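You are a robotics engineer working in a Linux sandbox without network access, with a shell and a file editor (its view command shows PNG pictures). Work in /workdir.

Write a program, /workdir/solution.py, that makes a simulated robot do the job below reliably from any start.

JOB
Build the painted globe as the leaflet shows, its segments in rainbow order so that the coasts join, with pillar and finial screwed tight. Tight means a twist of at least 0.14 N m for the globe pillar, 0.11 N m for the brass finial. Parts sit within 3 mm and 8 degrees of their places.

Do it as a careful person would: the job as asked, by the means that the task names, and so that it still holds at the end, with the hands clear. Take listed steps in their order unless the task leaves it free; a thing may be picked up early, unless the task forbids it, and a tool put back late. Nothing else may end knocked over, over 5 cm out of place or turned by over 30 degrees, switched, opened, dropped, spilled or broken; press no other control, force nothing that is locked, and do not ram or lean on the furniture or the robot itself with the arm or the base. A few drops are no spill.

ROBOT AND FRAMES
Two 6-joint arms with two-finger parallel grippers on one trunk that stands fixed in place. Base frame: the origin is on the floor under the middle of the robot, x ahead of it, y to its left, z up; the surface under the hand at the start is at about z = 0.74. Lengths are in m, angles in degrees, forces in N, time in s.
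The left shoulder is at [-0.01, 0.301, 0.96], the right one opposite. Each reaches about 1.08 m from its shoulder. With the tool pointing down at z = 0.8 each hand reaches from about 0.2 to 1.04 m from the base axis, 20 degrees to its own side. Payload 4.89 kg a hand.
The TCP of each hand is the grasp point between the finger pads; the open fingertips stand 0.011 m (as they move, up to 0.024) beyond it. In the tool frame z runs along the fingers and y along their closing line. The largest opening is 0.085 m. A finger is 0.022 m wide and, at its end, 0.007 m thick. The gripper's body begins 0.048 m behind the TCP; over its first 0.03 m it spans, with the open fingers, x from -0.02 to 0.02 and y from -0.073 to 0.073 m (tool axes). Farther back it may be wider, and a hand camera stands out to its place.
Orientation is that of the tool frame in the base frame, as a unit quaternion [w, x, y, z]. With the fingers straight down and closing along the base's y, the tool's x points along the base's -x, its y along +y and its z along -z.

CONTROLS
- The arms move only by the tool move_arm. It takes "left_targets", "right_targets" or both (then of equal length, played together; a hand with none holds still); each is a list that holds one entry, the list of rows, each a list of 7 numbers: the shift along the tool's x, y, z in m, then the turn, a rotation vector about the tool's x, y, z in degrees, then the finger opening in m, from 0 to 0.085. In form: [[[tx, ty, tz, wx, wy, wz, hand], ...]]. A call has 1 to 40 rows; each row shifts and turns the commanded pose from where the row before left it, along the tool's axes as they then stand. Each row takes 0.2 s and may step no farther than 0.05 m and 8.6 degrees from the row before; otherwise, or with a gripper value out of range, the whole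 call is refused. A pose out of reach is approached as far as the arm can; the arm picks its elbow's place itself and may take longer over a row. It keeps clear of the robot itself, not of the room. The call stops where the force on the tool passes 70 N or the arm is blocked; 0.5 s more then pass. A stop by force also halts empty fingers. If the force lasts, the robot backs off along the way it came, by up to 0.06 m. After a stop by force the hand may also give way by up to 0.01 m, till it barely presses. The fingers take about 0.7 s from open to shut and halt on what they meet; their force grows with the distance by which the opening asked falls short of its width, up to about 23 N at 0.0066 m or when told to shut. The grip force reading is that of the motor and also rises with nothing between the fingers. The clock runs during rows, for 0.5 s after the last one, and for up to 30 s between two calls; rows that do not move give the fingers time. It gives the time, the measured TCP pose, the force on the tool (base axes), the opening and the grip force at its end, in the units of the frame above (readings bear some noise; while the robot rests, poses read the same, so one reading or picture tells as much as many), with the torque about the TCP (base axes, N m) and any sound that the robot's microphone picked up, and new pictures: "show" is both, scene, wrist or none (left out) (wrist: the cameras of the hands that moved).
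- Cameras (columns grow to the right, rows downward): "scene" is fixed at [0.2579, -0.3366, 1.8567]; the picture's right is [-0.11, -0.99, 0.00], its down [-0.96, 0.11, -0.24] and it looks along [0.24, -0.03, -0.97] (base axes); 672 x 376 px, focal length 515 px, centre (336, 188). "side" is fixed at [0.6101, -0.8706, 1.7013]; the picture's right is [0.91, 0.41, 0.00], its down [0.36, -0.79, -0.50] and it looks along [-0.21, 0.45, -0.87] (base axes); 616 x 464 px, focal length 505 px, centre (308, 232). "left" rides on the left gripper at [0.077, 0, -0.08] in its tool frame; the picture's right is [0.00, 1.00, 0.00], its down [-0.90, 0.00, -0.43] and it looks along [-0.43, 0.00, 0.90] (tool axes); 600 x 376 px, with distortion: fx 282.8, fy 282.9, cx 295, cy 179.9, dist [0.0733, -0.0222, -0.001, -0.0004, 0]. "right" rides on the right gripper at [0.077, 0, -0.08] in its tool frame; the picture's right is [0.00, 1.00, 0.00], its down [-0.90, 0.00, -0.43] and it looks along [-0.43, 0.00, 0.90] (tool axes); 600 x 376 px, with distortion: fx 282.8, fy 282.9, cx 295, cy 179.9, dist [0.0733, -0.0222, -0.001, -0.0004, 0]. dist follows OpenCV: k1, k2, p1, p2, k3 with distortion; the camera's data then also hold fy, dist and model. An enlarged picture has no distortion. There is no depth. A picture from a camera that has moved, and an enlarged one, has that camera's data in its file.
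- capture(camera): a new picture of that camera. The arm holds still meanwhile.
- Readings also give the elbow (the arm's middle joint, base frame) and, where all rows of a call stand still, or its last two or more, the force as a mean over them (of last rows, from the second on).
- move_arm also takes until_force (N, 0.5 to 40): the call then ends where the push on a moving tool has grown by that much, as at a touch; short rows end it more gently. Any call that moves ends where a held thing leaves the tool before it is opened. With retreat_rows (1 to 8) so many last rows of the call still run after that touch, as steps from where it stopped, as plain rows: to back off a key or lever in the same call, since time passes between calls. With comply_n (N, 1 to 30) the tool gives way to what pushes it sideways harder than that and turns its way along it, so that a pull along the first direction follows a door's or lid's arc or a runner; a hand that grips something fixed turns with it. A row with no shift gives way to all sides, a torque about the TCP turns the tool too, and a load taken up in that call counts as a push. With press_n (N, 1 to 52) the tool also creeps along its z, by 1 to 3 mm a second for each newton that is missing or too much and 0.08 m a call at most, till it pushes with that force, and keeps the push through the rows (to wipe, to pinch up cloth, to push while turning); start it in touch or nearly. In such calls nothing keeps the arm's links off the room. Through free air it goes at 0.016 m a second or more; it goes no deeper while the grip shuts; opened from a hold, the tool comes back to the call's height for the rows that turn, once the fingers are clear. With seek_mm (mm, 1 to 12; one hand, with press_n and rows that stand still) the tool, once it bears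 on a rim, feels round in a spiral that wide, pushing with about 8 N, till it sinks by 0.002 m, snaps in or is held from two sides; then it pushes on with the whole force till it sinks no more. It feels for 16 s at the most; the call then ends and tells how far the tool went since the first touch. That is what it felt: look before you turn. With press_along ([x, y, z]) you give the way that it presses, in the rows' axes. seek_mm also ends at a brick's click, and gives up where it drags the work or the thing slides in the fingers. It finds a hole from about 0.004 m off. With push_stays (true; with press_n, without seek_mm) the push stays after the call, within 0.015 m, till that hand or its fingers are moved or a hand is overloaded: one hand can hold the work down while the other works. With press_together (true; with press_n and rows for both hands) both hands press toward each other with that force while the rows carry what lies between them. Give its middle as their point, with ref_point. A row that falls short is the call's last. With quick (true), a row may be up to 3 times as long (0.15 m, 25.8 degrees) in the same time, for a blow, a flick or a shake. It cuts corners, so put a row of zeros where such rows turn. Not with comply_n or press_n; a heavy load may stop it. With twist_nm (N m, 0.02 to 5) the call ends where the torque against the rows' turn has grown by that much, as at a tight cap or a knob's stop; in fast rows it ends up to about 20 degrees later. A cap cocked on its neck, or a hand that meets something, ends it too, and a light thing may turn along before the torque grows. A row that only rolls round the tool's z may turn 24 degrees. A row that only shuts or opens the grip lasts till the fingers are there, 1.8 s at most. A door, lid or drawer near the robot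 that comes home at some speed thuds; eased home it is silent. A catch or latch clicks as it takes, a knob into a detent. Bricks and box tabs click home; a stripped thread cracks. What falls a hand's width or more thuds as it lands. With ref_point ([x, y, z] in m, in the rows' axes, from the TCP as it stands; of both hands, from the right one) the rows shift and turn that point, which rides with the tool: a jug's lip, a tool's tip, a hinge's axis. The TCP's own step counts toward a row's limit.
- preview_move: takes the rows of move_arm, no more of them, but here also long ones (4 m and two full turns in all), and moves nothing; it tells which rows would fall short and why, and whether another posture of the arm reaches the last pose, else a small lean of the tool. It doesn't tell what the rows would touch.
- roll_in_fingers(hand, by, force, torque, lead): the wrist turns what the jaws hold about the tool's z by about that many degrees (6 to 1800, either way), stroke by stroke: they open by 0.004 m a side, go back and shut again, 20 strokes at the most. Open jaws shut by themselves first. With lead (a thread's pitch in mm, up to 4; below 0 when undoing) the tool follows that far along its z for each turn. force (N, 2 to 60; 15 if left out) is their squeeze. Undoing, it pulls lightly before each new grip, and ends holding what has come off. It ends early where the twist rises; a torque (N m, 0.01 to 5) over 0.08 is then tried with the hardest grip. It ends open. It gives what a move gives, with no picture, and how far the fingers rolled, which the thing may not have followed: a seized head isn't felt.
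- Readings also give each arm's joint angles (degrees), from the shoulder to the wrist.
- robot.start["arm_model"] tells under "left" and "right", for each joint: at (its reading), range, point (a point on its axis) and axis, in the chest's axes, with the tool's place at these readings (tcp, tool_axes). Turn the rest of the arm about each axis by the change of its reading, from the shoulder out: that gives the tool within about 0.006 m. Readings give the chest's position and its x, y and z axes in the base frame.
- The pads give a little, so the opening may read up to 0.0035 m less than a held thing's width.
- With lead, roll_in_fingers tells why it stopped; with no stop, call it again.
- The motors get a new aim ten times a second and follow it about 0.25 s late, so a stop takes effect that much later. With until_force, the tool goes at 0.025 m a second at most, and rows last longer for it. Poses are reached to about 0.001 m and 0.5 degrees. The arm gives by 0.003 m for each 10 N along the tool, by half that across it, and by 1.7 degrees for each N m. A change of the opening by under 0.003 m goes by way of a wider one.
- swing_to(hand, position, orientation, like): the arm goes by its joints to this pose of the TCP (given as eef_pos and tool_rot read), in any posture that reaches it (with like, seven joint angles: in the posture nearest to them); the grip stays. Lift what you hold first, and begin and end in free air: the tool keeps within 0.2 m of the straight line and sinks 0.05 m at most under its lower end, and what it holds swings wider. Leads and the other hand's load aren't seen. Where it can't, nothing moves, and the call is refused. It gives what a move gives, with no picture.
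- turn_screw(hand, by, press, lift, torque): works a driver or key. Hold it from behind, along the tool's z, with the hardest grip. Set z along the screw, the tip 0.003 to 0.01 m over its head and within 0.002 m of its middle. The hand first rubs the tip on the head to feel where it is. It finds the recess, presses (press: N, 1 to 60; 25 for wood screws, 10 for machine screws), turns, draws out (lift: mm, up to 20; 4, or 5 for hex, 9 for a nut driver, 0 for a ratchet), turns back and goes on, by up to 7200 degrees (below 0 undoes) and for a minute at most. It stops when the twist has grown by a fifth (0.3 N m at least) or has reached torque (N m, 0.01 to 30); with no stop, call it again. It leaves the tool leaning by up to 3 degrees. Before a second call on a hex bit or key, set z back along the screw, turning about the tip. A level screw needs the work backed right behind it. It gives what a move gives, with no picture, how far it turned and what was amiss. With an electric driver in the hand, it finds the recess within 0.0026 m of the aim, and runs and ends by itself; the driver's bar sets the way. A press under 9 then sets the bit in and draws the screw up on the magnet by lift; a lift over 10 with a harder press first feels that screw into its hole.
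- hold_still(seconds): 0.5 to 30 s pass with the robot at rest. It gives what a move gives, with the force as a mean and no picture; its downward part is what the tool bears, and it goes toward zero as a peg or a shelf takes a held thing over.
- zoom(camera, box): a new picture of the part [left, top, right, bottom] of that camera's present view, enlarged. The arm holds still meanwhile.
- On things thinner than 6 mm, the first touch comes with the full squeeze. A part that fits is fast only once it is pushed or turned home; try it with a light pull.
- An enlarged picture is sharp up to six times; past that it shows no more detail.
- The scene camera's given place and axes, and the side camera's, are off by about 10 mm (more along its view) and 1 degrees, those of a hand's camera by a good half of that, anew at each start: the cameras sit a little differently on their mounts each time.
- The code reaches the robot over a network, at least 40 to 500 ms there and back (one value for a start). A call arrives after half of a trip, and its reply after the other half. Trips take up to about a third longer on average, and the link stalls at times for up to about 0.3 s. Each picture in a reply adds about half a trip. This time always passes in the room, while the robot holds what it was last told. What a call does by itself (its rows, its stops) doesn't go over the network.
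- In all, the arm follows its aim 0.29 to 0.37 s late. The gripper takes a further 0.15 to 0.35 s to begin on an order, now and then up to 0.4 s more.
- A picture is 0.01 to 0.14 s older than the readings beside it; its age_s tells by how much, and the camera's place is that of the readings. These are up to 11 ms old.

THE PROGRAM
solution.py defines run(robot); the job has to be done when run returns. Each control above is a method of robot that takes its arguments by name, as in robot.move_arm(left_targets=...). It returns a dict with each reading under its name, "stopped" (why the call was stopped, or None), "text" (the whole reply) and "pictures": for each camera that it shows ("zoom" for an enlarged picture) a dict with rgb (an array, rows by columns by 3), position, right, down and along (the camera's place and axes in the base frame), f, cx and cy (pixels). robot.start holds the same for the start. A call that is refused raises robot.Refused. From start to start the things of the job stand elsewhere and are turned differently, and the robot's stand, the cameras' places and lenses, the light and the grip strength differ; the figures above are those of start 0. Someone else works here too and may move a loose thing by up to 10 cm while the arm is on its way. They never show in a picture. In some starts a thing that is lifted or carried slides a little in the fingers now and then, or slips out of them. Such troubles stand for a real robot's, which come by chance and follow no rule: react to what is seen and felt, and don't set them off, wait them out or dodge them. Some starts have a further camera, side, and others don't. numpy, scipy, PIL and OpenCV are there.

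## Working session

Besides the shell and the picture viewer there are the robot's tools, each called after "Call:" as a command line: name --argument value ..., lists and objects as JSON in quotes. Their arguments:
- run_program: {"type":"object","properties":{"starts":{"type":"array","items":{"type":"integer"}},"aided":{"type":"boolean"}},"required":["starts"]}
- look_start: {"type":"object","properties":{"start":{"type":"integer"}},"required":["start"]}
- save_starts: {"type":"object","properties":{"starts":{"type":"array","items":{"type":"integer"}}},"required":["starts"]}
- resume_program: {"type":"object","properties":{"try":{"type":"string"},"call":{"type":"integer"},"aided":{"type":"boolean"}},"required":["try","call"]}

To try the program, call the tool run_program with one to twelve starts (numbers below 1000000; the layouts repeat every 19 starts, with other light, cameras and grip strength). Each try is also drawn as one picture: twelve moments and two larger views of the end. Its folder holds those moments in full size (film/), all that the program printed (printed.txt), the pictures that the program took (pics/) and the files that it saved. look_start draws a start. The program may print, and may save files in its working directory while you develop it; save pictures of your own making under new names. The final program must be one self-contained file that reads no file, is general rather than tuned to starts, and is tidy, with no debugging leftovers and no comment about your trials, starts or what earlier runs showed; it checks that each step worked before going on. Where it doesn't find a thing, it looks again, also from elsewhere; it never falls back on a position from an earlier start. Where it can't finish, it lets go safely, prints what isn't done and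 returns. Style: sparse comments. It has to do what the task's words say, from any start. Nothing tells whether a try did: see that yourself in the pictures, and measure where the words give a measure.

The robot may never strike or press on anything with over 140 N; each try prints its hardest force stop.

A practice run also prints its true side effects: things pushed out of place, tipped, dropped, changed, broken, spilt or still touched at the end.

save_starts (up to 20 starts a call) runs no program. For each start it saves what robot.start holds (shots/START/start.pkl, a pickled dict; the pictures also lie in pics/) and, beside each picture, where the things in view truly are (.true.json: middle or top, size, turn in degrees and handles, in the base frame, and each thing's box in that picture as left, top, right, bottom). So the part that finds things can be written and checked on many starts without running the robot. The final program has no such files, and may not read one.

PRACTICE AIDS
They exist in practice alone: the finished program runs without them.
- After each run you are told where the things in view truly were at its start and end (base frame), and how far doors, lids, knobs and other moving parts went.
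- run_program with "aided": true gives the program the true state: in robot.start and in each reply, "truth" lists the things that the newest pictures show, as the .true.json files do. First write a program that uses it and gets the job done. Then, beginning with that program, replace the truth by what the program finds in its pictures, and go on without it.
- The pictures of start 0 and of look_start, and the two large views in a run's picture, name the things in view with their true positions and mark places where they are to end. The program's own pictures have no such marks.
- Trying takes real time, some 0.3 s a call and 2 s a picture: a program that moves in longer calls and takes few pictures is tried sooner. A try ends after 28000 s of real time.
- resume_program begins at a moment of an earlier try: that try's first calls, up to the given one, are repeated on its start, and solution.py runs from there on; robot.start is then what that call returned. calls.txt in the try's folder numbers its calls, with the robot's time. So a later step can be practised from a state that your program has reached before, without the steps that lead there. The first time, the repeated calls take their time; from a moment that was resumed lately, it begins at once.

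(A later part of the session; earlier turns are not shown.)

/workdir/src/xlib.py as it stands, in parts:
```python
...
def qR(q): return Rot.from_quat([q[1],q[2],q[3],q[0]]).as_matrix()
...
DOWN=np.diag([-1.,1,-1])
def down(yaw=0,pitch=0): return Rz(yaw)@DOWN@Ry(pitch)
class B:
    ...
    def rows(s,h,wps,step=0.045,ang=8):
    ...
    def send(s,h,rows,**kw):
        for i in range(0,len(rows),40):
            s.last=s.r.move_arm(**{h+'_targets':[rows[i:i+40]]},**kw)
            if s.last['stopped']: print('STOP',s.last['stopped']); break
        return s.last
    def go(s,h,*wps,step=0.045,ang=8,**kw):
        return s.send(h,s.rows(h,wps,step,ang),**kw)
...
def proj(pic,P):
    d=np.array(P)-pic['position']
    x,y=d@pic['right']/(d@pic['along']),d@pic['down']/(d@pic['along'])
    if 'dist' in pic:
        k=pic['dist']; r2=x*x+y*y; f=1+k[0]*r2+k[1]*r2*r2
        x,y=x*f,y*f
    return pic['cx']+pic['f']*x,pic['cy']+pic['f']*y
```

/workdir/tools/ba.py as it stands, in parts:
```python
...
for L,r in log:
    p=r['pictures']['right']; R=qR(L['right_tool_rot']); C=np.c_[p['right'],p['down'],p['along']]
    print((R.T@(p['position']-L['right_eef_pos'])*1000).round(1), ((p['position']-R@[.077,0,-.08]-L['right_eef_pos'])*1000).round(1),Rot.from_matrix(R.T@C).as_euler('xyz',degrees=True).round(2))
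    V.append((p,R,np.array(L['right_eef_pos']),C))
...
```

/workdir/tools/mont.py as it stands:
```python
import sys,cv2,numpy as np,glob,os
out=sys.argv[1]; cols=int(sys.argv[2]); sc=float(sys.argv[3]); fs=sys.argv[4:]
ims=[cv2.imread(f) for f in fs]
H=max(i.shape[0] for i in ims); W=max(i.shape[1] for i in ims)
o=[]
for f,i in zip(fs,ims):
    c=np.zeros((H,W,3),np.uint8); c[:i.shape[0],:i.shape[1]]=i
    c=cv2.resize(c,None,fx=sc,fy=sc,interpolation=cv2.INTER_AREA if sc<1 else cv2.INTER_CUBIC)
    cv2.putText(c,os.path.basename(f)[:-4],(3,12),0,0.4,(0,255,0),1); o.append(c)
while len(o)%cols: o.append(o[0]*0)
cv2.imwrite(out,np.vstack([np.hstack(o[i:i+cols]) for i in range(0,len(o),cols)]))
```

```bash
cd /workdir; d=$(ls -d runs/* | tail -1); head -c 4500 $d/printed.txt; mkdir -p v/m; python3 - <<E
import pickle,cv2
log=pickle.load(open('$d/log.pkl','rb'))
for i,(t,L,r) in enumerate(log):
    if not t.startswith('cal'): cv2.imwrite(f"v/m/{i:02d}_{t.replace(' ','_')}.png",list(r['pictures'].values())[0]['rgb'][::-1,::-1,::-1])
E
python3 tools/mont.py v/a.png 2 1 v/m/*_hand* v/m/*_arm*;  python3 tools/mont.py v/b.png 3 0.85 v/m/*_side* v/m/*under*
```

```text
[0.4991 0.0254 1.0946] [ 0.0014 -1.     -0.0035]
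globe pillar t 63.0 p [0.5102, -0.3942, 0.9273] F [0.8, -0.6, 0.5] T [-0.03, 0.0, -0.01] w 0.0405 gf 0.1 None {}
grip t 64.5 p [0.5103, -0.3942, 0.9273] F [-0.2, -0.2, 0.0] T [0.03, -0.02, 0.01] w 0.008 gf 25.2 None {}
shown t 69.3 p [0.4991, -0.3342, 1.179] F [0.0, 0.2, -0.7] T [-0.03, 0.01, -0.03] w 0.008 gf 24.0 None {}
tilted t 73.9 p [0.499, -0.4773, 1.2139] F [-0.2, -0.4, -0.4] T [-0.01, 0.0, 0.01] w 0.008 gf 25.0 None {}
STOP stopped in row 6 (right hand): the force on the tool changed by as much as was asked; the commanded pose now lies on the row's line, as far along as the tool got
down t 81.4 p [0.5102, -0.3945, 0.9272] F [-0.3, -0.1, 1.4] T [0.0, -0.02, 0.02] w 0.008 gf 24.6 stopped in row 6 (right hand): the force on the tool changed by as much as was asked; the commanded pose now lies on the row's line, as far along as the tool got {'stopped in row 6 (right hand)': "the force on the tool changed by as much as was asked; the commanded pose now lies on the row's line, as far along as the tool got"}
south cap t 91.0 p [0.407, -0.1154, 0.8391] F [0.4, -0.1, 0.3] T [0.01, 0.03, 0.0] w 0.0496 gf 0.0 None {}
grip t 93.2 p [0.407, -0.1156, 0.8392] F [-0.5, 0.4, 0.3] T [0.05, -0.01, 0.0] w 0.0181 gf 25.0 None {}
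shown t 99.8 p [0.5012, -0.3307, 1.1426] F [-0.1, 0.8, -0.5] T [-0.02, 0.01, 0.01] w 0.0181 gf 24.3 None {}
tilted t 104.3 p [0.5, -0.4139, 1.159] F [-0.6, -0.1, -1.5] T [-0.04, -0.02, 0.02] w 0.0181 gf 24.9 None {}
STOP stopped in row 6 (right hand): the force on the tool changed by as much as was asked; the commanded pose now lies on the row's line, as far along as the tool got
down t 113.2 p [0.4064, -0.1169, 0.8393] F [1.4, -0.9, 0.5] T [0.01, -0.02, 0.01] w 0.0181 gf 24.9 stopped in row 6 (right hand): the force on the tool changed by as much as was asked; the commanded pose now lies on the row's line, as far along as the tool got {'stopped in row 6 (right hand)': "the force on the tool changed by as much as was asked; the commanded pose now lies on the row's line, as far along as the tool got"}
teal globe segment t 122.9 p [0.5917, -0.2113, 0.8493] F [0.0, -0.4, 1.0] T [0.03, 0.0, 0.0] w 0.0299 gf 0.0 None {}
grip t 124.4 p [0.5915, -0.2111, 0.85] F [0.4, -0.5, 1.6] T [0.01, -0.02, 0.02] w 0.0107 gf 25.0 None {}
shown t 130.4 p [0.4982, -0.3342, 1.1557] F [0.8, 0.5, -0.6] T [-0.01, 0.02, -0.03] w 0.0107 gf 25.1 None {}
tilted t 142.6 p [0.4998, -0.4198, 1.1656] F [0.1, 0.2, -0.8] T [-0.05, 0.03, 0.03] w 0.0107 gf 24.6 None {}
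STOP stopped in row 7 (right hand): the force on the tool changed by as much as was asked; the commanded pose now lies on the row's line, as far along as the tool got
down t 151.2 p [0.5904, -0.2116, 0.85] F [0.3, -1.1, -0.5] T [0.0, 0.0, 0.0] w 0.0107 gf 25.0 stopped in row 7 (right hand): the force on the tool changed by as much as was asked; the commanded pose now lies on the row's line, as far along as the tool got {'stopped in row 7 (right hand)': "the force on the tool changed by as much as was asked; the commanded pose now lies on the row's line, as far along as the tool got"}
north cap t 160.6 p [0.4088, -0.3804, 0.796] F [0.6, 0.4, 0.2] T [0.02, -0.01, 0.0] w 0.0501 gf 0.1 None {}
grip t 162.1 p [0.4088, -0.3803, 0.7961] F [0.9, 0.2, 0.1] T [-0.05, -0.01, -0.02] w 0.0239 gf 24.8 None {}
shown t 168.4 p [0.4986, -0.3377, 1.1265] F [-0.1, -0.4, -1.0] T [0.01, 0.0, 0.03] w 0.0239 gf 24.5 None {}
tilted t 172.8 p [0.4986, -0.3756, 1.1322] F [0.2, 0.9, -0.6] T [-0.05, 0.0, 0.03] w 0.0239 gf 24.3 None {}
STOP stopped in row 6 (right hand): the force on the tool changed by as much as was asked; the commanded pose now lies on the row's line, as far along as the tool got
down t 181.3 p [0.409, -0.3797, 0.7963] F [0.3, 0.5, -0.8] T [-0.05, 0.0, 0.0] w 0.0239 gf 25.1 stopped in row 6 (right hand): the force on the tool changed by as much as was asked; the commanded pose now lies on the row's line, as far along as the tool got {'stopped in row 6 (right hand)': "the force on the tool changed by as much as was asked; the commanded pose now lies on the row's line, as far along as the tool got"}
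brass finial t 190.9 p [0.4047, -0.2692, 0.7691] F [0.1, -0.4, 0.7] T [-0.02, 0.02, -0.01] w 0.0502 gf 0.0 None {}
grip t 192.9 p [0.4046, -0.2692, 0.7689] F [0.5, 0.4, -0.1] T [0.02, -0.01, 0.0] w 0.0236 gf 24.3 None {}
shown t 199.6 p [0.5003, -0.3353, 1.1075] F [-0.1, 0.3, -0.5] T [-0.03, 0.0, 0.03] w 0.0236 gf 24.9 None {}
tilted t 204.0 p 
```

View /workdir/v/a.png

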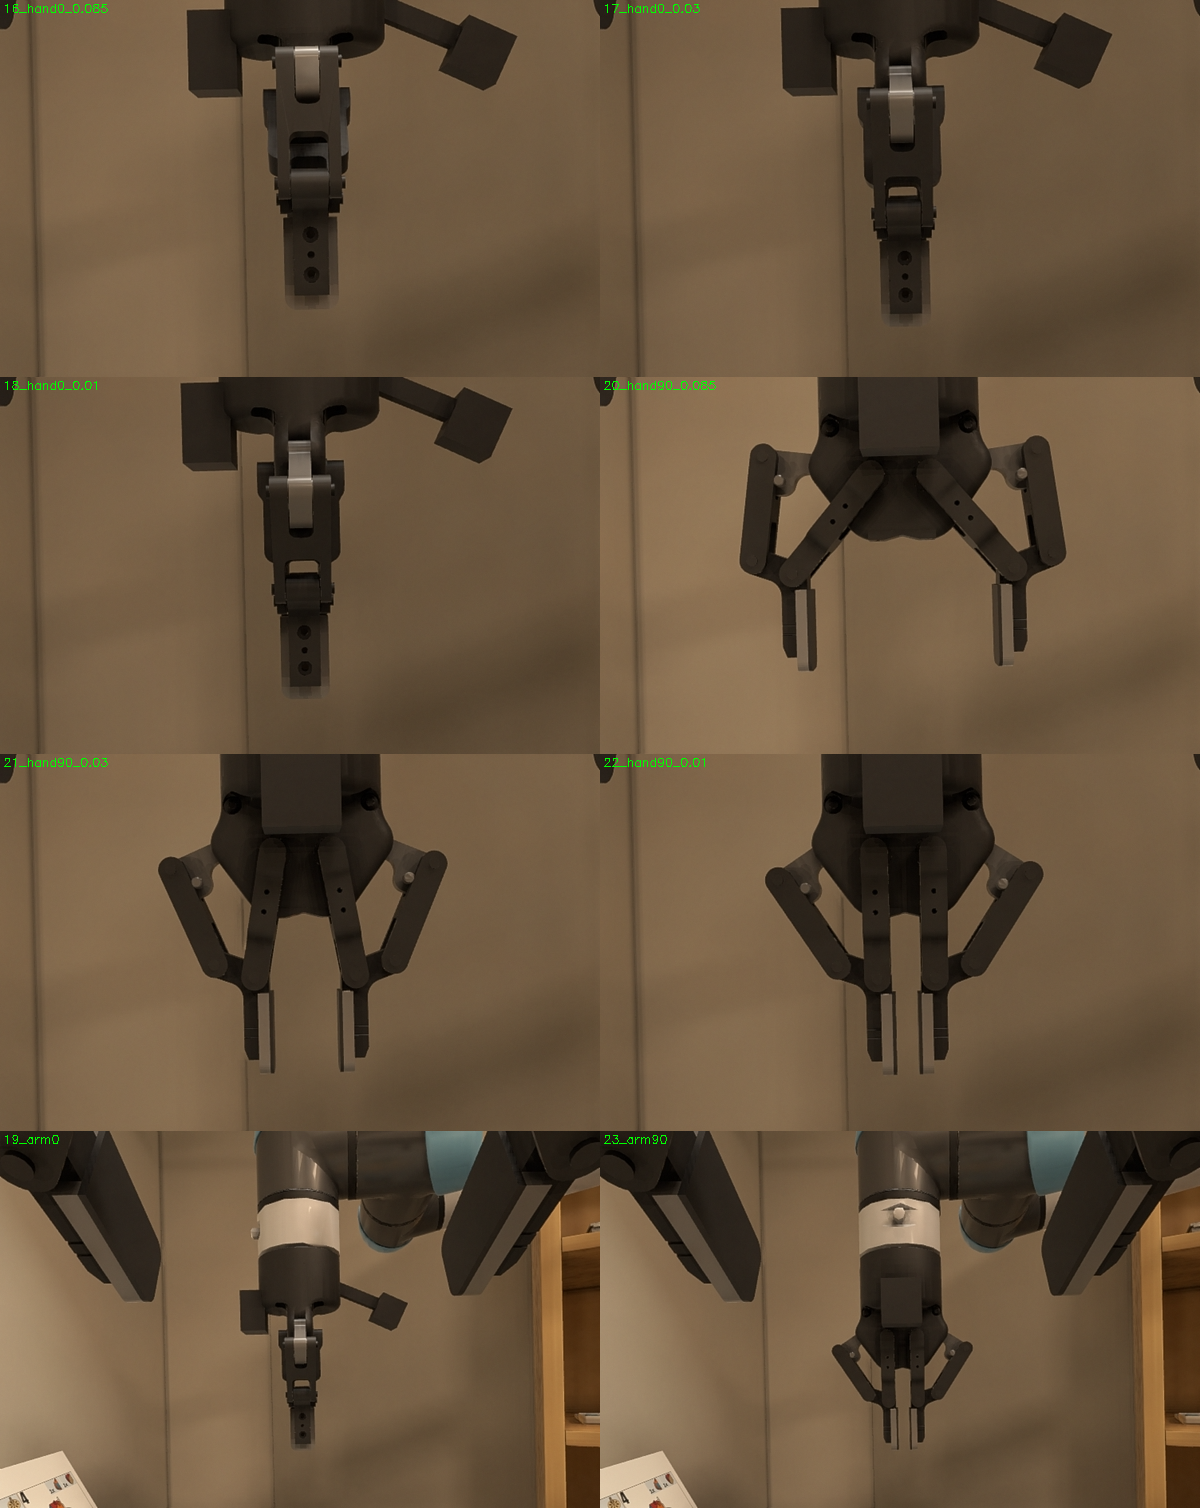

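View /workdir/v/b.png

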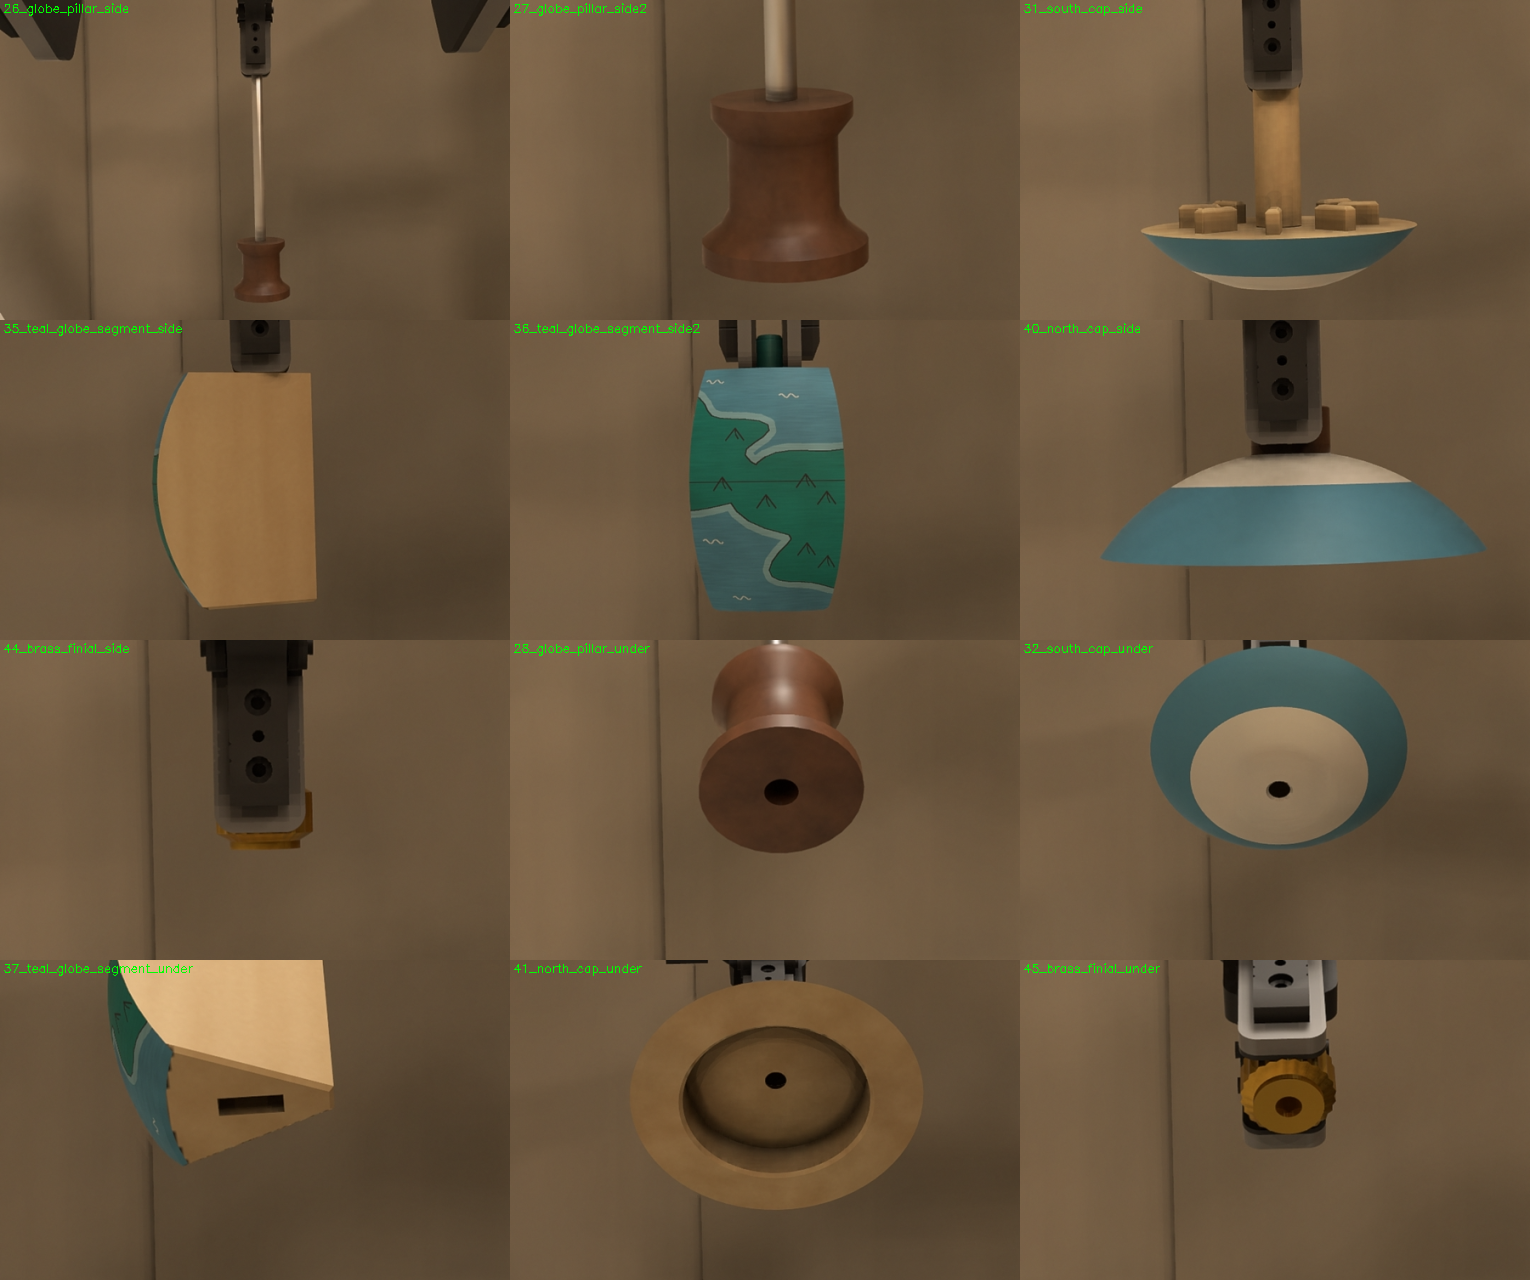

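```bash
cd /workdir; cat > tools/cal0.py <<'E'
import pickle,numpy as np,sys,time
exec(open('/workdir/src/xlib.py').read())
from scipy.optimize import least_squares
np.set_printoptions(suppress=True,linewidth=200)
def calib(pics,off=0.25):
    sift=cv2.SIFT_create(contrastThreshold=0.02); F=[]
    for p in pics:
        k,d=sift.detectAndCompute(cv2.cvtColor(p['rgb'],cv2.COLOR_RGB2GRAY),None)
        uv=np.array([a.pt for a in k])+off
        K=np.array([[p['f'],0,p['cx']],[0,p.get('fy',p['f']),p['cy']],[0,0,1]])
        n=cv2.undistortPoints(uv[:,None],K,p.get('dist',np.zeros(5)))[:,0]
        F.append((np.c_[n,np.ones(len(n))],d))
    M=[]; bf=cv2.BFMatcher()
    for i in range(len(pics)):
        for j in range(i):
            if np.linalg.norm(pics[i]['position']-pics[j]['position'])<0.02: continue
            for a,b in bf.knnMatch(F[i][1],F[j][1],k=2):
                if a.distance<0.7*b.distance: M.append((i,j,*F[i][0][a.queryIdx],*F[j][0][a.trainIdx]))
    M=np.array(M); I,J=M[:,0].astype(int),M[:,1].astype(int); A,Bv=M[:,2:5],M[:,5:8]
    Cs=np.array([np.c_[p['right'],p['down'],p['along']] for p in pics]); Ps=np.array([p['position'] for p in pics]); f=np.array([p['f'] for p in pics])
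    def res(x,full=False):
        C=Cs@Rot.from_rotvec(x[3:6]).as_matrix(); P=Ps+Cs@x[:3]
        a=np.einsum('nij,nj->ni',C[I],A); b=np.einsum('nij,nj->ni',C[J],Bv)
        n=np.cross(a,b); nn=(n*n).sum(1); d=P[J]-P[I]
        ta=(np.cross(d,b)*n).sum(1)/nn; tb=(np.cross(d,a)*n).sum(1)/nn
        e=(d*n).sum(1)/np.sqrt(nn)/np.hypot(ta/f[I],tb/f[J])
        return (e,ta,tb) if full else e[ok]
    x=np.zeros(6)
    for thr in(15,3,1):
        e,ta,tb=res(x,True); ok=(abs(e)<thr)&(ta>.1)&(tb>.1)&(ta<1)
        r=least_squares(res,x,loss='cauchy',f_scale=thr/4,x_scale=1e-3); x=r.x
    cov=np.linalg.inv(r.jac.T@r.jac)*np.mean(r.fun**2)
    print(off,ok.sum(),np.median(abs(r.fun)).round(3),(x*1000).round(2),(np.sqrt(np.diag(cov))*1000).round(2))
    return x
E
cat > tools/rect.py <<'E'
exec(open('/workdir/tools/cal0.py').read())
log=pickle.load(open('runs/005_start2/log.pkl','rb'))
pic=lambda r:list(r['pictures'].values())[0]
cal=[pic(r) for t,L,r in log if t.startswith('cal')]
for off in(-0.75,0.25,0.75,-0.25): x=calib(cal,off)
print([(p['f'],p['cx'],p['cy']) for p in cal[:2]])
def rect(i,u0,u1,z0,z1,s):
    t,L,r=log[i]; p=pic(r)
    C=np.c_[p['right'],p['down'],p['along']]; P=p['position']+C@x[:3]; C=C@Rot.from_rotvec(x[3:]).as_matrix()
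    R=qR(L['right_tool_rot']); T=np.array(L['right_eef_pos'])
    ax=R[:,0] if abs(R[0,0])>.7 else R[:,1]
    U,Z=np.meshgrid(np.arange(u0,u1,1/s),np.arange(z0,z1,1/s))
    X=(T+U[...,None]*ax/1000+Z[...,None]*R[:,2]/1000-P)@C
    im=cv2.remap(p['rgb'],(p['cx']+p['f']*X[...,0]/X[...,2]).astype('f4'),(p['cy']+p['f']*X[...,1]/X[...,2]).astype('f4'),cv2.INTER_CUBIC)[...,::-1]
    im=(255*(im/255.)**0.6).astype('u1'); o=im.copy()
    for u in range(-200,200,10):
        cv2.line(o,(int((u-u0)*s),0),(int((u-u0)*s),2000),(0,255,0),1)
    for z in range(-300,300,10):
        cv2.line(o,(0,int((z-z0)*s)),(2000,int((z-z0)*s)),(0,255,0),1)
    im=cv2.addWeighted(im,.75,o,.25,0)
    for u in range(-200,200,20): cv2.putText(im,str(u),(int((u-u0)*s),10),0,.35,(255,255,255))
    for z in range(-300,300,20): cv2.putText(im,str(z),(0,int((z-z0)*s)),0,.35,(255,255,255))
    return im
def row(a):
    H=max(i.shape[0] for i in a); return np.hstack([np.pad(i,((0,H-i.shape[0]),(0,4),(0,0))) for i in a])
def col(a):
    W=max(i.shape[1] for i in a); return np.vstack([np.pad(i,((0,4),(0,W-i.shape[1]),(0,0))) for i in a])
cv2.imwrite('v/a.png',col([row([rect(18,-70,110,-120,30,3),rect(22,-80,80,-120,30,3),rect(20,-80,80,-120,30,3)]),row([rect(27,-30,30,130,195,6),rect(31,-60,60,45,105,6),rect(44,-20,20,0,40,8)]),row([rect(35,-50,30,15,115,5),rect(36,-35,35,5,115,5),rect(40,-62,62,5,65,6)])]))
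E
python3 tools/rect.py
```

```text
-0.75 1994 0.248 [ 1.7  -0.11  0.4   1.88  4.84 19.29] [0.1  0.19 0.16 0.47 0.22 0.36]
0.25 2009 0.17 [ 0.88 -1.1   0.25  2.07  4.07 19.7 ] [0.13 0.13 0.11 0.33 0.26 0.24]
0.75 2003 0.191 [ 0.42 -1.64  0.22  2.1   3.78 19.75] [0.14 0.15 0.12 0.36 0.28 0.29]
-0.25 2008 0.198 [ 1.33 -0.63  0.28  1.88  4.34 19.6 ] [0.14 0.15 0.13 0.37 0.28 0.26]
[(282.8, 295.0, 179.9), (572.2, 290.1, 239.3)]
```

View /workdir/v/a.png

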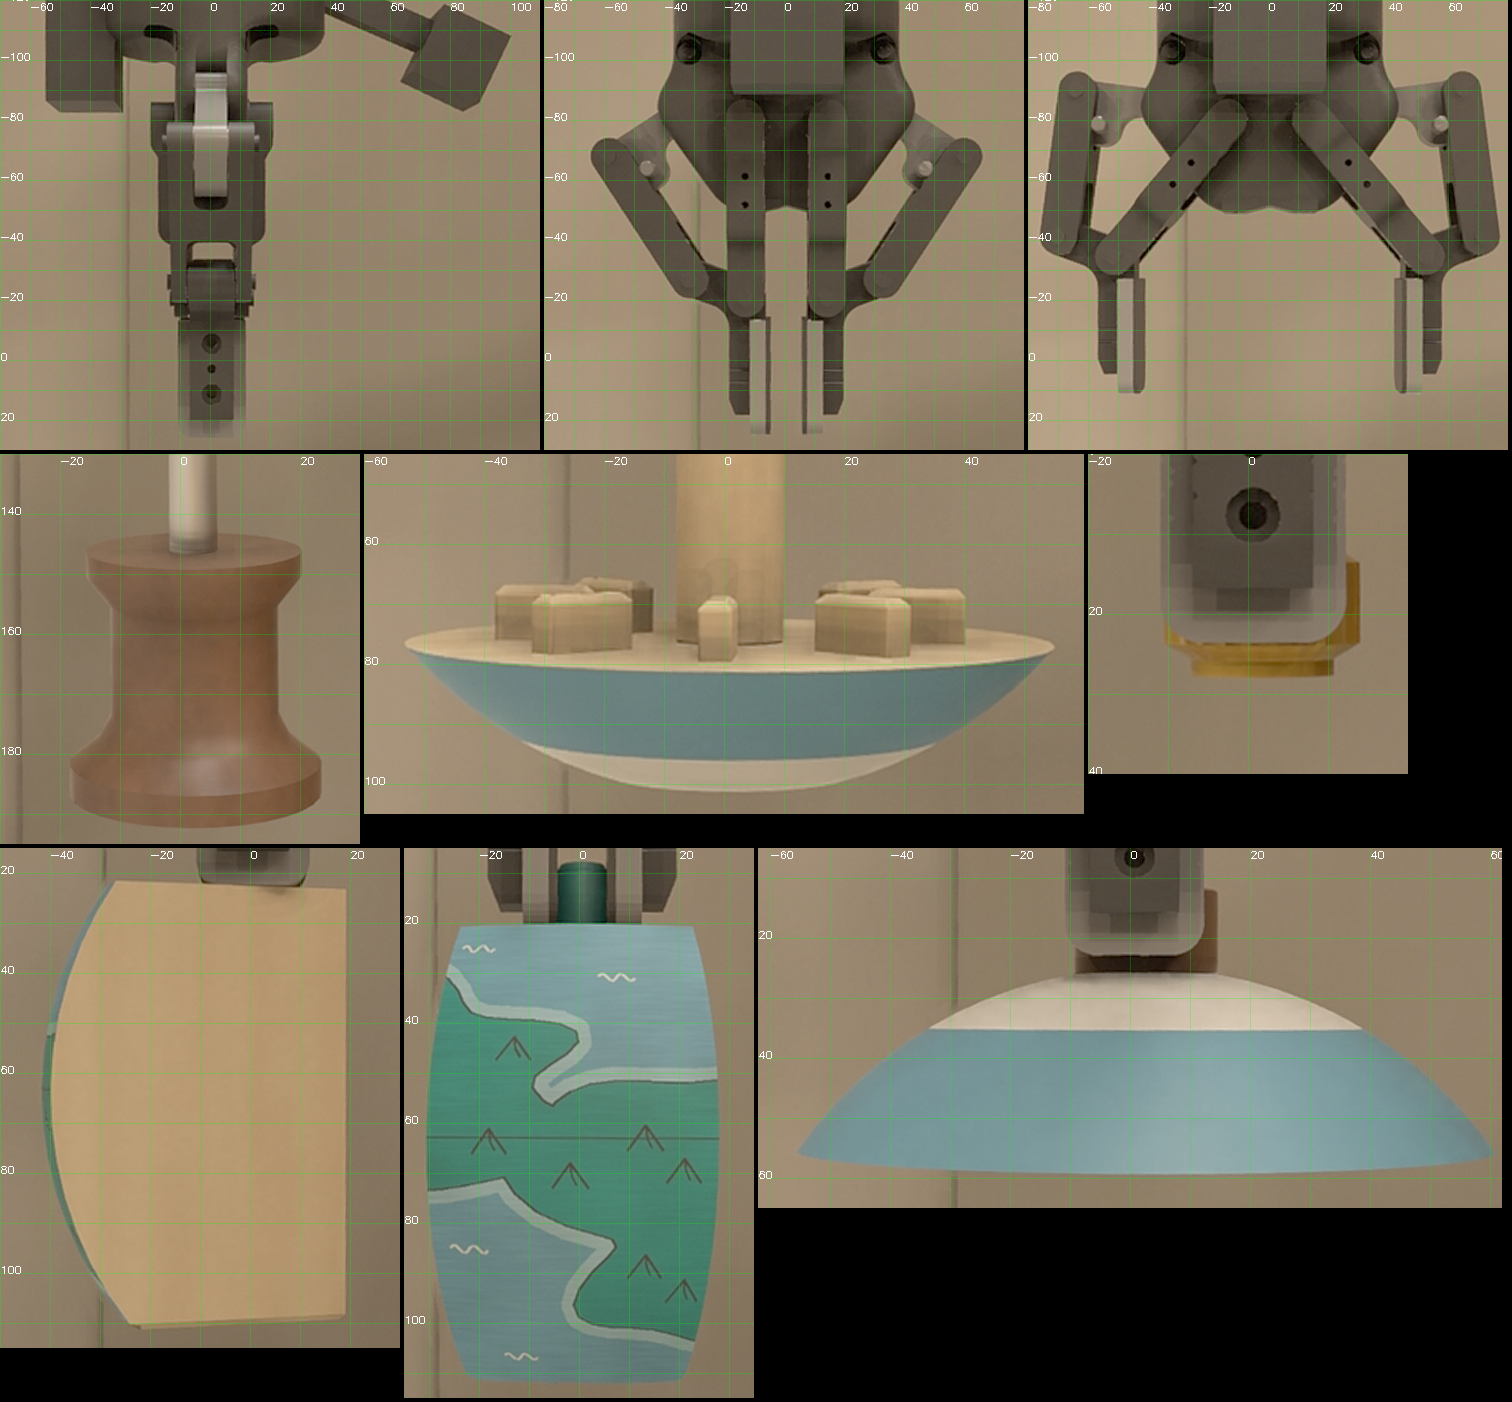

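```bash
cd /workdir; cat > src/x1.py <<'E'
def run(robot):
    b=B(robot)
    b.go('left',([0.45,0.35,1.1],None))
    b.go('right',([0.55,-0.3,1.02],None))
    log=[]; c=np.zeros(3); R=DOWN.copy()
    def mv(d,rv=(0,0,0),extra=0):
        nonlocal c,R
        d=np.array(d)/1000
        b.send('right',[[*(R.T@d),*map(float,rv),0.085]]+[[0,0,0,0,0,0,0.085]]*extra); c=c+d; R=R@Rot.from_rotvec(rv,degrees=True).as_matrix()
        log.append((c,R,{k:v for k,v in b.last.items() if k!='truth'}))
    for ax in range(3):
        e=np.eye(3)[ax]
        for s in [1]*8+[-1]*16+[1]*16+[-1]*8: mv(e*s*0.4)
    for ax in range(3):
        e=np.eye(3)[ax]
        for s in [1]*5+[-1]*10+[1]*10+[-1]*5: mv([0,0,0],e*s*0.15)
    for k in range(3):
        mv([0,0,20]); mv([0,0,0]); mv([0,0,-20]); mv([0,0,0]); mv([0,0,0],extra=10)
    for s in [1]*10+[-1]*20: mv([0,0,s*3])
    pickle.dump((robot.start['arm_model'],log),open('log.pkl','wb'))
E
cat src/xlib.py src/x1.py > solution.py
```

```text
(no output)
```

Call:
run_program --starts '[2]' --aided true

```text
start 2: the program ran to its end; ended at 269 s after 281 calls; force stops 0; side effects: none; picture: runs/006_start2/film.png
truly, at the start (base frame, m): weighted globe foot middle [0.497, -0.25, 0.757], turned -90.0 degrees; south cap middle [0.406, -0.116, 0.793], turned -93.0 degrees; red globe segment middle [0.557, 0.108, 0.79], turned -17.0 degrees; orange globe segment middle [0.558, -0.526, 0.799], turned -96.0 degrees; yellow globe segment middle [0.491, -0.649, 0.79], turned 56.0 degrees; green globe segment middle [0.421, 0.113, 0.79], turned -120.0 degrees; teal globe segment middle [0.603, -0.212, 0.79], turned -1.0 degrees; blue globe segment middle [0.558, -0.122, 0.79], turned -71.0 degrees; purple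 globe segment middle [0.793, -0.02, 0.79], turned 101.0 degrees; pink globe segment middle [0.647, -0.581, 0.79], turned 60.0 degrees; north cap middle [0.407, -0.381, 0.761], turned -90.0 degrees; globe pillar middle [0.51, -0.394, 0.84], turned -25.0 degrees; brass finial middle [0.404, -0.27, 0.754], turned -6.0 degrees; drying board middle [0.497, -0.5, 0.749], turned -90.0 degrees; drying board middle [0.497, 0.0, 0.749], turned -90.0 degrees; black spacer middle [0.427, 0.18, 0.744], turned -180.0 degrees
truly, at the end (base frame, m): weighted globe foot middle [0.497, -0.25, 0.757], turned -90.0 degrees; south cap middle [0.406, -0.116, 0.793], turned -93.0 degrees; red globe segment middle [0.557, 0.108, 0.79], turned -17.0 degrees; orange globe segment middle [0.558, -0.526, 0.799], turned -96.0 degrees; yellow globe segment middle [0.491, -0.649, 0.79], turned 56.0 degrees; green globe segment middle [0.421, 0.113, 0.79], turned -120.0 degrees; teal globe segment middle [0.603, -0.212, 0.79], turned -1.0 degrees; blue globe segment middle [0.558, -0.122, 0.79], turned -71.0 degrees; purple globe segment middle [0.793, -0.02, 0.79], turned 101.0 degrees; pink globe segment middle [0.647, -0.581, 0.79], turned 60.0 degrees; north cap middle [0.407, -0.381, 0.761], turned -90.0 degrees; globe pillar middle [0.51, -0.394, 0.84], turned -25.0 degrees; brass finial middle [0.404, -0.27, 0.754], turned -6.0 degrees; leaflet middle [0.772, -0.291, 0.873], turned -89.0 degrees; drying board middle [0.497, -0.5, 0.749], turned -90.0 degrees; roller handle middle [0.467, 0.292, 0.791], turned -152.0 degrees
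```

```bash
cd /workdir; d=$(ls -d runs/* | tail -1); cat > tools/plot.py <<'E'
import numpy as np,cv2
def plot(series,W=1400,H=130):
    o=[]
    for name,ys in series:
        im=np.full((H,W,3),255,np.uint8); lo=min(np.min(y) for y in ys); hi=max(np.max(y) for y in ys)+1e-9
        for y,c in zip(ys,[(0,0,200),(0,150,0),(200,0,0),(0,0,0)]):
            p=np.c_[np.linspace(5,W-5,len(y)),H-5-(np.array(y)-lo)/(hi-lo)*(H-20)].astype(np.int32)
            cv2.polylines(im,[p],False,c,1,cv2.LINE_AA)
        cv2.putText(im,f'{name} [{lo:.2f},{hi:.2f}]',(5,12),0,.45,(0,0,0)); im[-1]=0; o.append(im)
    return np.vstack(o)
E
python3 - <<E
exec(open('tools/cal0.py').read()); exec(open('tools/plot.py').read())
am,log=pickle.load(open('$d/log.pkl','rb')); m=am['right']
def fk(q):
    R=np.eye(3); t=np.zeros(3)
    for a,p,d in zip(m['axis'],m['point'],q-np.array(m['at'])):
        Q=Rot.from_rotvec(np.array(a)*d,degrees=True).as_matrix(); t=t+R@(p-Q@p); R=R@Q
    return t+R@m['tcp']+[0,0,.96],R@np.array(m['tool_axes']).T
def ik(p,R,q):
    ix=[0,1,3,4,5,6]
    def f(x):
        qq=np.zeros(7); qq[ix]=x; a,A=fk(qq); return np.r_[a-p,Rot.from_matrix(A@R.T).as_rotvec()]
    return least_squares(f,q[ix],method='lm').x
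C=np.array([l[0] for l in log]); P=np.array([l[2]['right_eef_pos'] for l in log]); off=(P-C).mean(0); print(off)
J=np.array([l[2]['right_joint angles'] for l in log])
QC=np.array([ik(l[0]+off,l[1],J[0]) for l in log]); QM=np.array([ik(p,qR(l[2]['right_tool_rot']),J[0]) for l,p in zip(log,P)])
J=J[:,[0,1,3,4,5,6]]
S=[('err xyz',list(((P-C-off)*1000).T))]
for j in range(6): S.append((f'j{j} err / sign dq / reading',[QM[:,j]-QC[:,j],np.clip(np.r_[0,np.diff(QC[:,j])],-.05,.05),J[:,j]-QC[:,j]-np.mean(J[:,j]-QC[:,j])]))
cv2.imwrite('v/a.png',plot(S,H=150))
E
```

```text
[ 0.54970824 -0.30023477  1.01975878]
```

View /workdir/v/a.png

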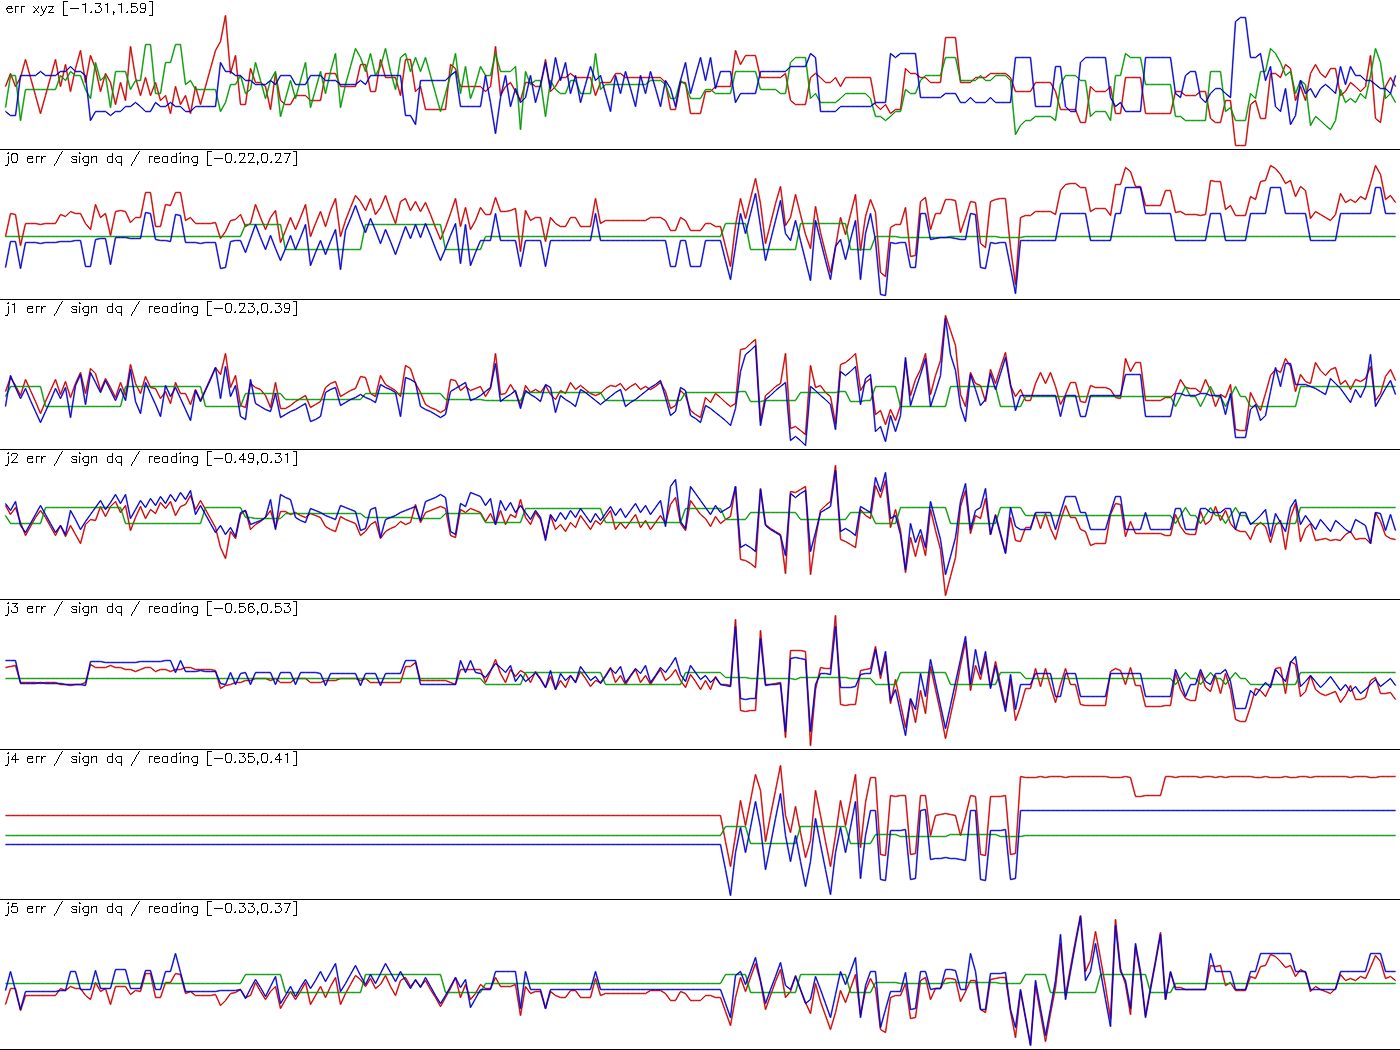

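```bash
cd /workdir; cat >> src/xlib.py <<'E'
C0=np.array([[0,1,0],[-.9029,0,-.43],[-.43,0,.9029]]).T
class A:
    """arm with tracked command"""
    def __init__(s,robot,h):
        s.r=robot; s.h=h; s.last=robot.start
        pic=robot.capture(camera=h)['pictures'][h]
        R=np.c_[pic['right'],pic['down'],pic['along']]@C0.T
        s.bias=pic['position']-R@[.077,0,-.08]-s.last[h+'_eef_pos']
        s.p,s.R=s.meas(); s.w=s.last[h+'_gripper_width'] if s.last[h+'_finger_force']<10 else 0
        s.w=min(s.w,0.085); s.level()
    def level(s):
        if s.R[2,2]<-0.9998: s.R=down(np.degrees(np.arctan2(-s.R[1,0],-s.R[0,0])))
    def meas(s): return np.array(s.last[s.h+'_eef_pos'])+s.bias,qR(s.last[s.h+'_tool_rot'])
    def sync(s): s.p,s.R=s.meas(); s.level()
    def send(s,rows,**kw):
        for i in range(0,len(rows),40):
            s.last=s.r.move_arm(**{s.h+'_targets':[[[*map(float,r[:6]),s.w] for r in rows[i:i+40]]]},**kw)
            for r in rows[i:i+40]:
                s.p=s.p+s.R@r[:3]; s.R=s.R@Rot.from_rotvec(r[3:6],degrees=True).as_matrix()
            if s.last['stopped'] or 'press_n' in kw:
                p=s.p; s.sync()
                if np.linalg.norm(p[:2]-s.p[:2])<0.0015 and 'seek_mm' not in kw: s.p[:2]=p[:2]
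                if s.last['stopped']: break
        return s.last
    def go(s,*wps,step=0.045,ang=8,**kw):
        p,R=s.p,s.R; out=[]
        for q,Q in wps:
            q=p if q is None else np.array(q,float); Q=R if Q is None else Q
            rv=Rot.from_matrix(R.T@Q).as_rotvec(degrees=True)
            n=int(max(1,np.ceil(np.linalg.norm(q-p)/step),np.ceil(np.linalg.norm(rv)/ang)))
            d=(q-p)/n; dR=Rot.from_rotvec(rv/n,degrees=True).as_matrix()
            for i in range(n):
                out.append([*(R.T@d),*(rv/n)]); R=R@dR
            p=q
        return s.send(out,**kw)
    def dz(s,d,**kw): return s.go((s.p+[0,0,d],None),**kw)
    def grip(s,w,n=1): s.w=w; return s.send([[0]*6]*n)
    def yaw(s): return np.degrees(np.arctan2(-s.R[1,0],-s.R[0,0]))
    def st(s,tag=''):
        L=s.last; h=s.h; p,R=s.meas()
        print(tag,'t',L['clock'],'p',(p*1000).round(1),'j7',L[h+'_joint angles'][6],'F',L[h+'_contact_force'],'T',L[h+'_wrist_torque'],'w',L[h+'_gripper_width'],'gf',L[h+'_finger_force'],' | '.join(l for l in L['text'].split('\n') if not l.startswith(('left_','right_','chest','clock','right joints','left joints')) or 'mean' in l and h in l))
    def truth(s,*names):
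        T={t['name']:t for t in s.r.capture(camera=s.h)['truth']}
        for n in names:
            for k,t in T.items():
                if n in k: print('   truth',k,t['centre'],t['yaw'],t['tilt'],t['foot_top_z'])
        return T
E
cat > src/x1.py <<'E'
def run(robot):
    T={t['name']:t for t in robot.start['truth']}
    l=A(robot,'left'); a=A(robot,'right')
    l.go(([0.45,0.35,1.1],None))
    c=np.array(T['globe pillar']['centre'][:2]); f=np.array(T['weighted globe foot']['centre'][:2])
    a.w=0.04
    a.go((np.r_[c,1.02],None)); a.go((np.r_[c,0.905],None),step=0.02); a.grip(0); a.st('grip')
    a.dz(0.05,step=0.02); a.go((np.r_[f,0.955],None),(np.r_[f,0.945],None),step=0.02); a.grip(0,3); a.st('above'); a.truth('pillar')
    print(a.last['text'])
    a.dz(-0.02,step=0.002,until_force=4); a.st('touch'); a.truth('pillar')
    a.send([[0]*6]*5,press_n=8,seek_mm=3); a.st('seek'); a.truth('pillar')
    for k in range(3):
        a.send([[0,0,0,0,0,8]]*6,press_n=6,twist_nm=0.15); a.st('turn'); a.truth('pillar','foot')
    for k in range(8):
        a.last=robot.roll_in_fingers(hand='right',by=180,force=30,torque=0.2,lead=1.5); a.sync(); a.st('roll'); a.truth('pillar','foot')
E
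cat src/xlib.py src/x1.py > solution.py
```

```text
(no output)
```

Call:
run_program --starts '[2]' --aided true

```text
start 2: the program ran to its end; ended at 182 s after 36 calls; force stops 0; side effects: none; picture: runs/007_start2/film.png
truly, at the start (base frame, m): weighted globe foot middle [0.497, -0.25, 0.757], turned -90.0 degrees; south cap middle [0.406, -0.116, 0.793], turned -93.0 degrees; red globe segment middle [0.557, 0.108, 0.79], turned -17.0 degrees; orange globe segment middle [0.558, -0.526, 0.799], turned -96.0 degrees; yellow globe segment middle [0.491, -0.649, 0.79], turned 56.0 degrees; green globe segment middle [0.421, 0.113, 0.79], turned -120.0 degrees; teal globe segment middle [0.603, -0.212, 0.79], turned -1.0 degrees; blue globe segment middle [0.558, -0.122, 0.79], turned -71.0 degrees; purple globe segment middle [0.793, -0.02, 0.79], turned 101.0 degrees; pink globe segment middle [0.647, -0.581, 0.79], turned 60.0 degrees; north cap middle [0.407, -0.381, 0.761], turned -90.0 degrees; globe pillar middle [0.51, -0.394, 0.84], turned -25.0 degrees; brass finial middle [0.404, -0.27, 0.754], turned -6.0 degrees; drying board middle [0.497, -0.5, 0.749], turned -90.0 degrees; drying board middle [0.497, 0.0, 0.749], turned -90.0 degrees; black spacer middle [0.427, 0.18, 0.744], turned -180.0 degrees
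truly, at the end (base frame, m): weighted globe foot middle [0.495, -0.245, 0.757], turned -96.0 degrees; south cap middle [0.406, -0.116, 0.793], turned -93.0 degrees; red globe segment middle [0.557, 0.108, 0.79], turned -17.0 degrees; orange globe segment middle [0.558, -0.526, 0.799], turned -96.0 degrees; yellow globe segment middle [0.491, -0.649, 0.79], turned 56.0 degrees; green globe segment middle [0.421, 0.113, 0.79], turned -120.0 degrees; teal globe segment middle [0.603, -0.212, 0.79], turned -1.0 degrees; blue globe segment middle [0.558, -0.122, 0.79], turned -71.0 degrees; purple globe segment middle [0.793, -0.02, 0.79], turned 101.0 degrees; pink globe segment middle [0.647, -0.581, 0.79], turned 60.0 degrees; north cap middle [0.407, -0.381, 0.761], turned -90.0 degrees; globe pillar middle [0.495, -0.245, 0.862], turned -8.0 degrees; brass finial middle [0.404, -0.27, 0.754], turned -6.0 degrees; leaflet middle [0.772, -0.291, 0.873], turned -89.0 degrees; drying board middle [0.497, 0.0, 0.749], turned -90.0 degrees; drying board middle [0.497, -0.5, 0.749], turned -90.0 degrees
0.04, 0.01, -0.01] w 0.0136 gf 0.1 right_mean force: [-0.41, 0.16, -0.1] | fingers rolled: 180.0 | strokes: 2
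   truth globe pillar [0.495, -0.245, 0.866] 23.0 0 [0.766, 0.966]
   truth weighted globe foot [0.495, -0.245, 0.757] -95.0 0 [0.74, 0.774]
roll t 74.6 p [ 495.3 -243.6  931.6] j7 149.5 F [0.1, 0.7, -0.5] T [-0.02, 0.02, 0.02] w 0.0136 gf 0.1 right_mean force: [0.23, -0.14, -0.07] | fingers rolled: 180.0 | strokes: 2
   truth globe pillar [0.495, -0.245, 0.866] -157.0 0 [0.765, 0.966]
   truth weighted globe foot [0.495, -0.245, 0.757] -95.0 0 [0.74, 0.774]
roll t 92.3 p [ 492.8 -245.6  931.1] j7 149.3 F [0.6, 0.5, 0.7] T [0.05, 0.0, 0.02] w 0.0136 gf 0.0 right_mean force: [-0.21, 0.16, -0.13] | fingers rolled: 180.0 | strokes: 2
   truth globe pillar [0.495, -0.245, 0.865] 23.0 0 [0.765, 0.965]
   truth weighted globe foot [0.495, -0.245, 0.757] -96.0 0 [0.74, 0.774]
roll t 110.0 p [ 494.4 -244.1  930.4] j7 149.6 F [-0.3, -0.3, 0.8] T [-0.02, 0.03, -0.01] w 0.0136 gf 0.2 right_mean force: [0.16, 0.06, -0.07] | fingers rolled: 180.0 | strokes: 2
   truth globe pillar [0.495, -0.245, 0.864] -157.0 0 [0.764, 0.965]
   truth weighted globe foot [0.495, -0.245, 0.757] -96.0 0 [0.74, 0.774]
roll t 128.3 p [ 492.9 -245.4  929.9] j7 149.4 F [-0.1, -0.8, -1.3] T [-0.02, 0.05, -0.02] w 0.0136 gf 0.0 right_mean force: [-0.13, -0.06, -0.14] | fingers rolled: 180.0 | strokes: 2
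   truth globe pillar [0.495, -0.245, 0.864] 23.0 0 [0.764, 0.964]
   truth weighted globe foot [0.495, -0.245, 0.757] -96.0 0 [0.74, 0.774]
roll t 146.0 p [ 494.4 -244.4  929.4] j7 149.4 F [0.3, 0.8, 0.1] T [0.01, -0.03, 0.0] w 0.0136 gf 0.2 right_mean force: [-0.15, 0.01, -0.12] | fingers rolled: 180.0 | strokes: 2
   truth globe pillar [0.495, -0.245, 0.863] -156.0 0 [0.763, 0.963]
   truth weighted globe foot [0.495, -0.245, 0.757] -96.0 0 [0.74, 0.774]
roll t 164.3 p [ 493.2 -245.   928.9] j7 149.1 F [0.9, 0.2, -0.7] T [0.03, 0.02, -0.02] w 0.0136 gf 0.2 right_mean force: [-0.35, 0.15, -0.02] | fingers rolled: 180.0 | strokes: 2
   truth globe pillar [0.495, -0.245, 0.862] 24.0 0 [0.762, 0.963]
   truth weighted globe foot [0.495, -0.245, 0.757] -96.0 0 [0.74, 0.774]
roll t 182.0 p [ 493.7 -245.2  928.8] j7 148.8 F [-0.3, 0.1, 0.5] T [0.0, 0.0, -0.01] w 0.0136 gf 0.0 right_mean force: [-0.27, 0.18, -0.08] | fingers rolled: 180.0 | strokes: 2
   truth globe pillar [0.495, -0.245, 0.862] -8.0 0 [0.762, 0.963]
   truth weighted globe foot [0.495, -0.245, 0.757] -96.0 0 [0.74, 0.774]
```

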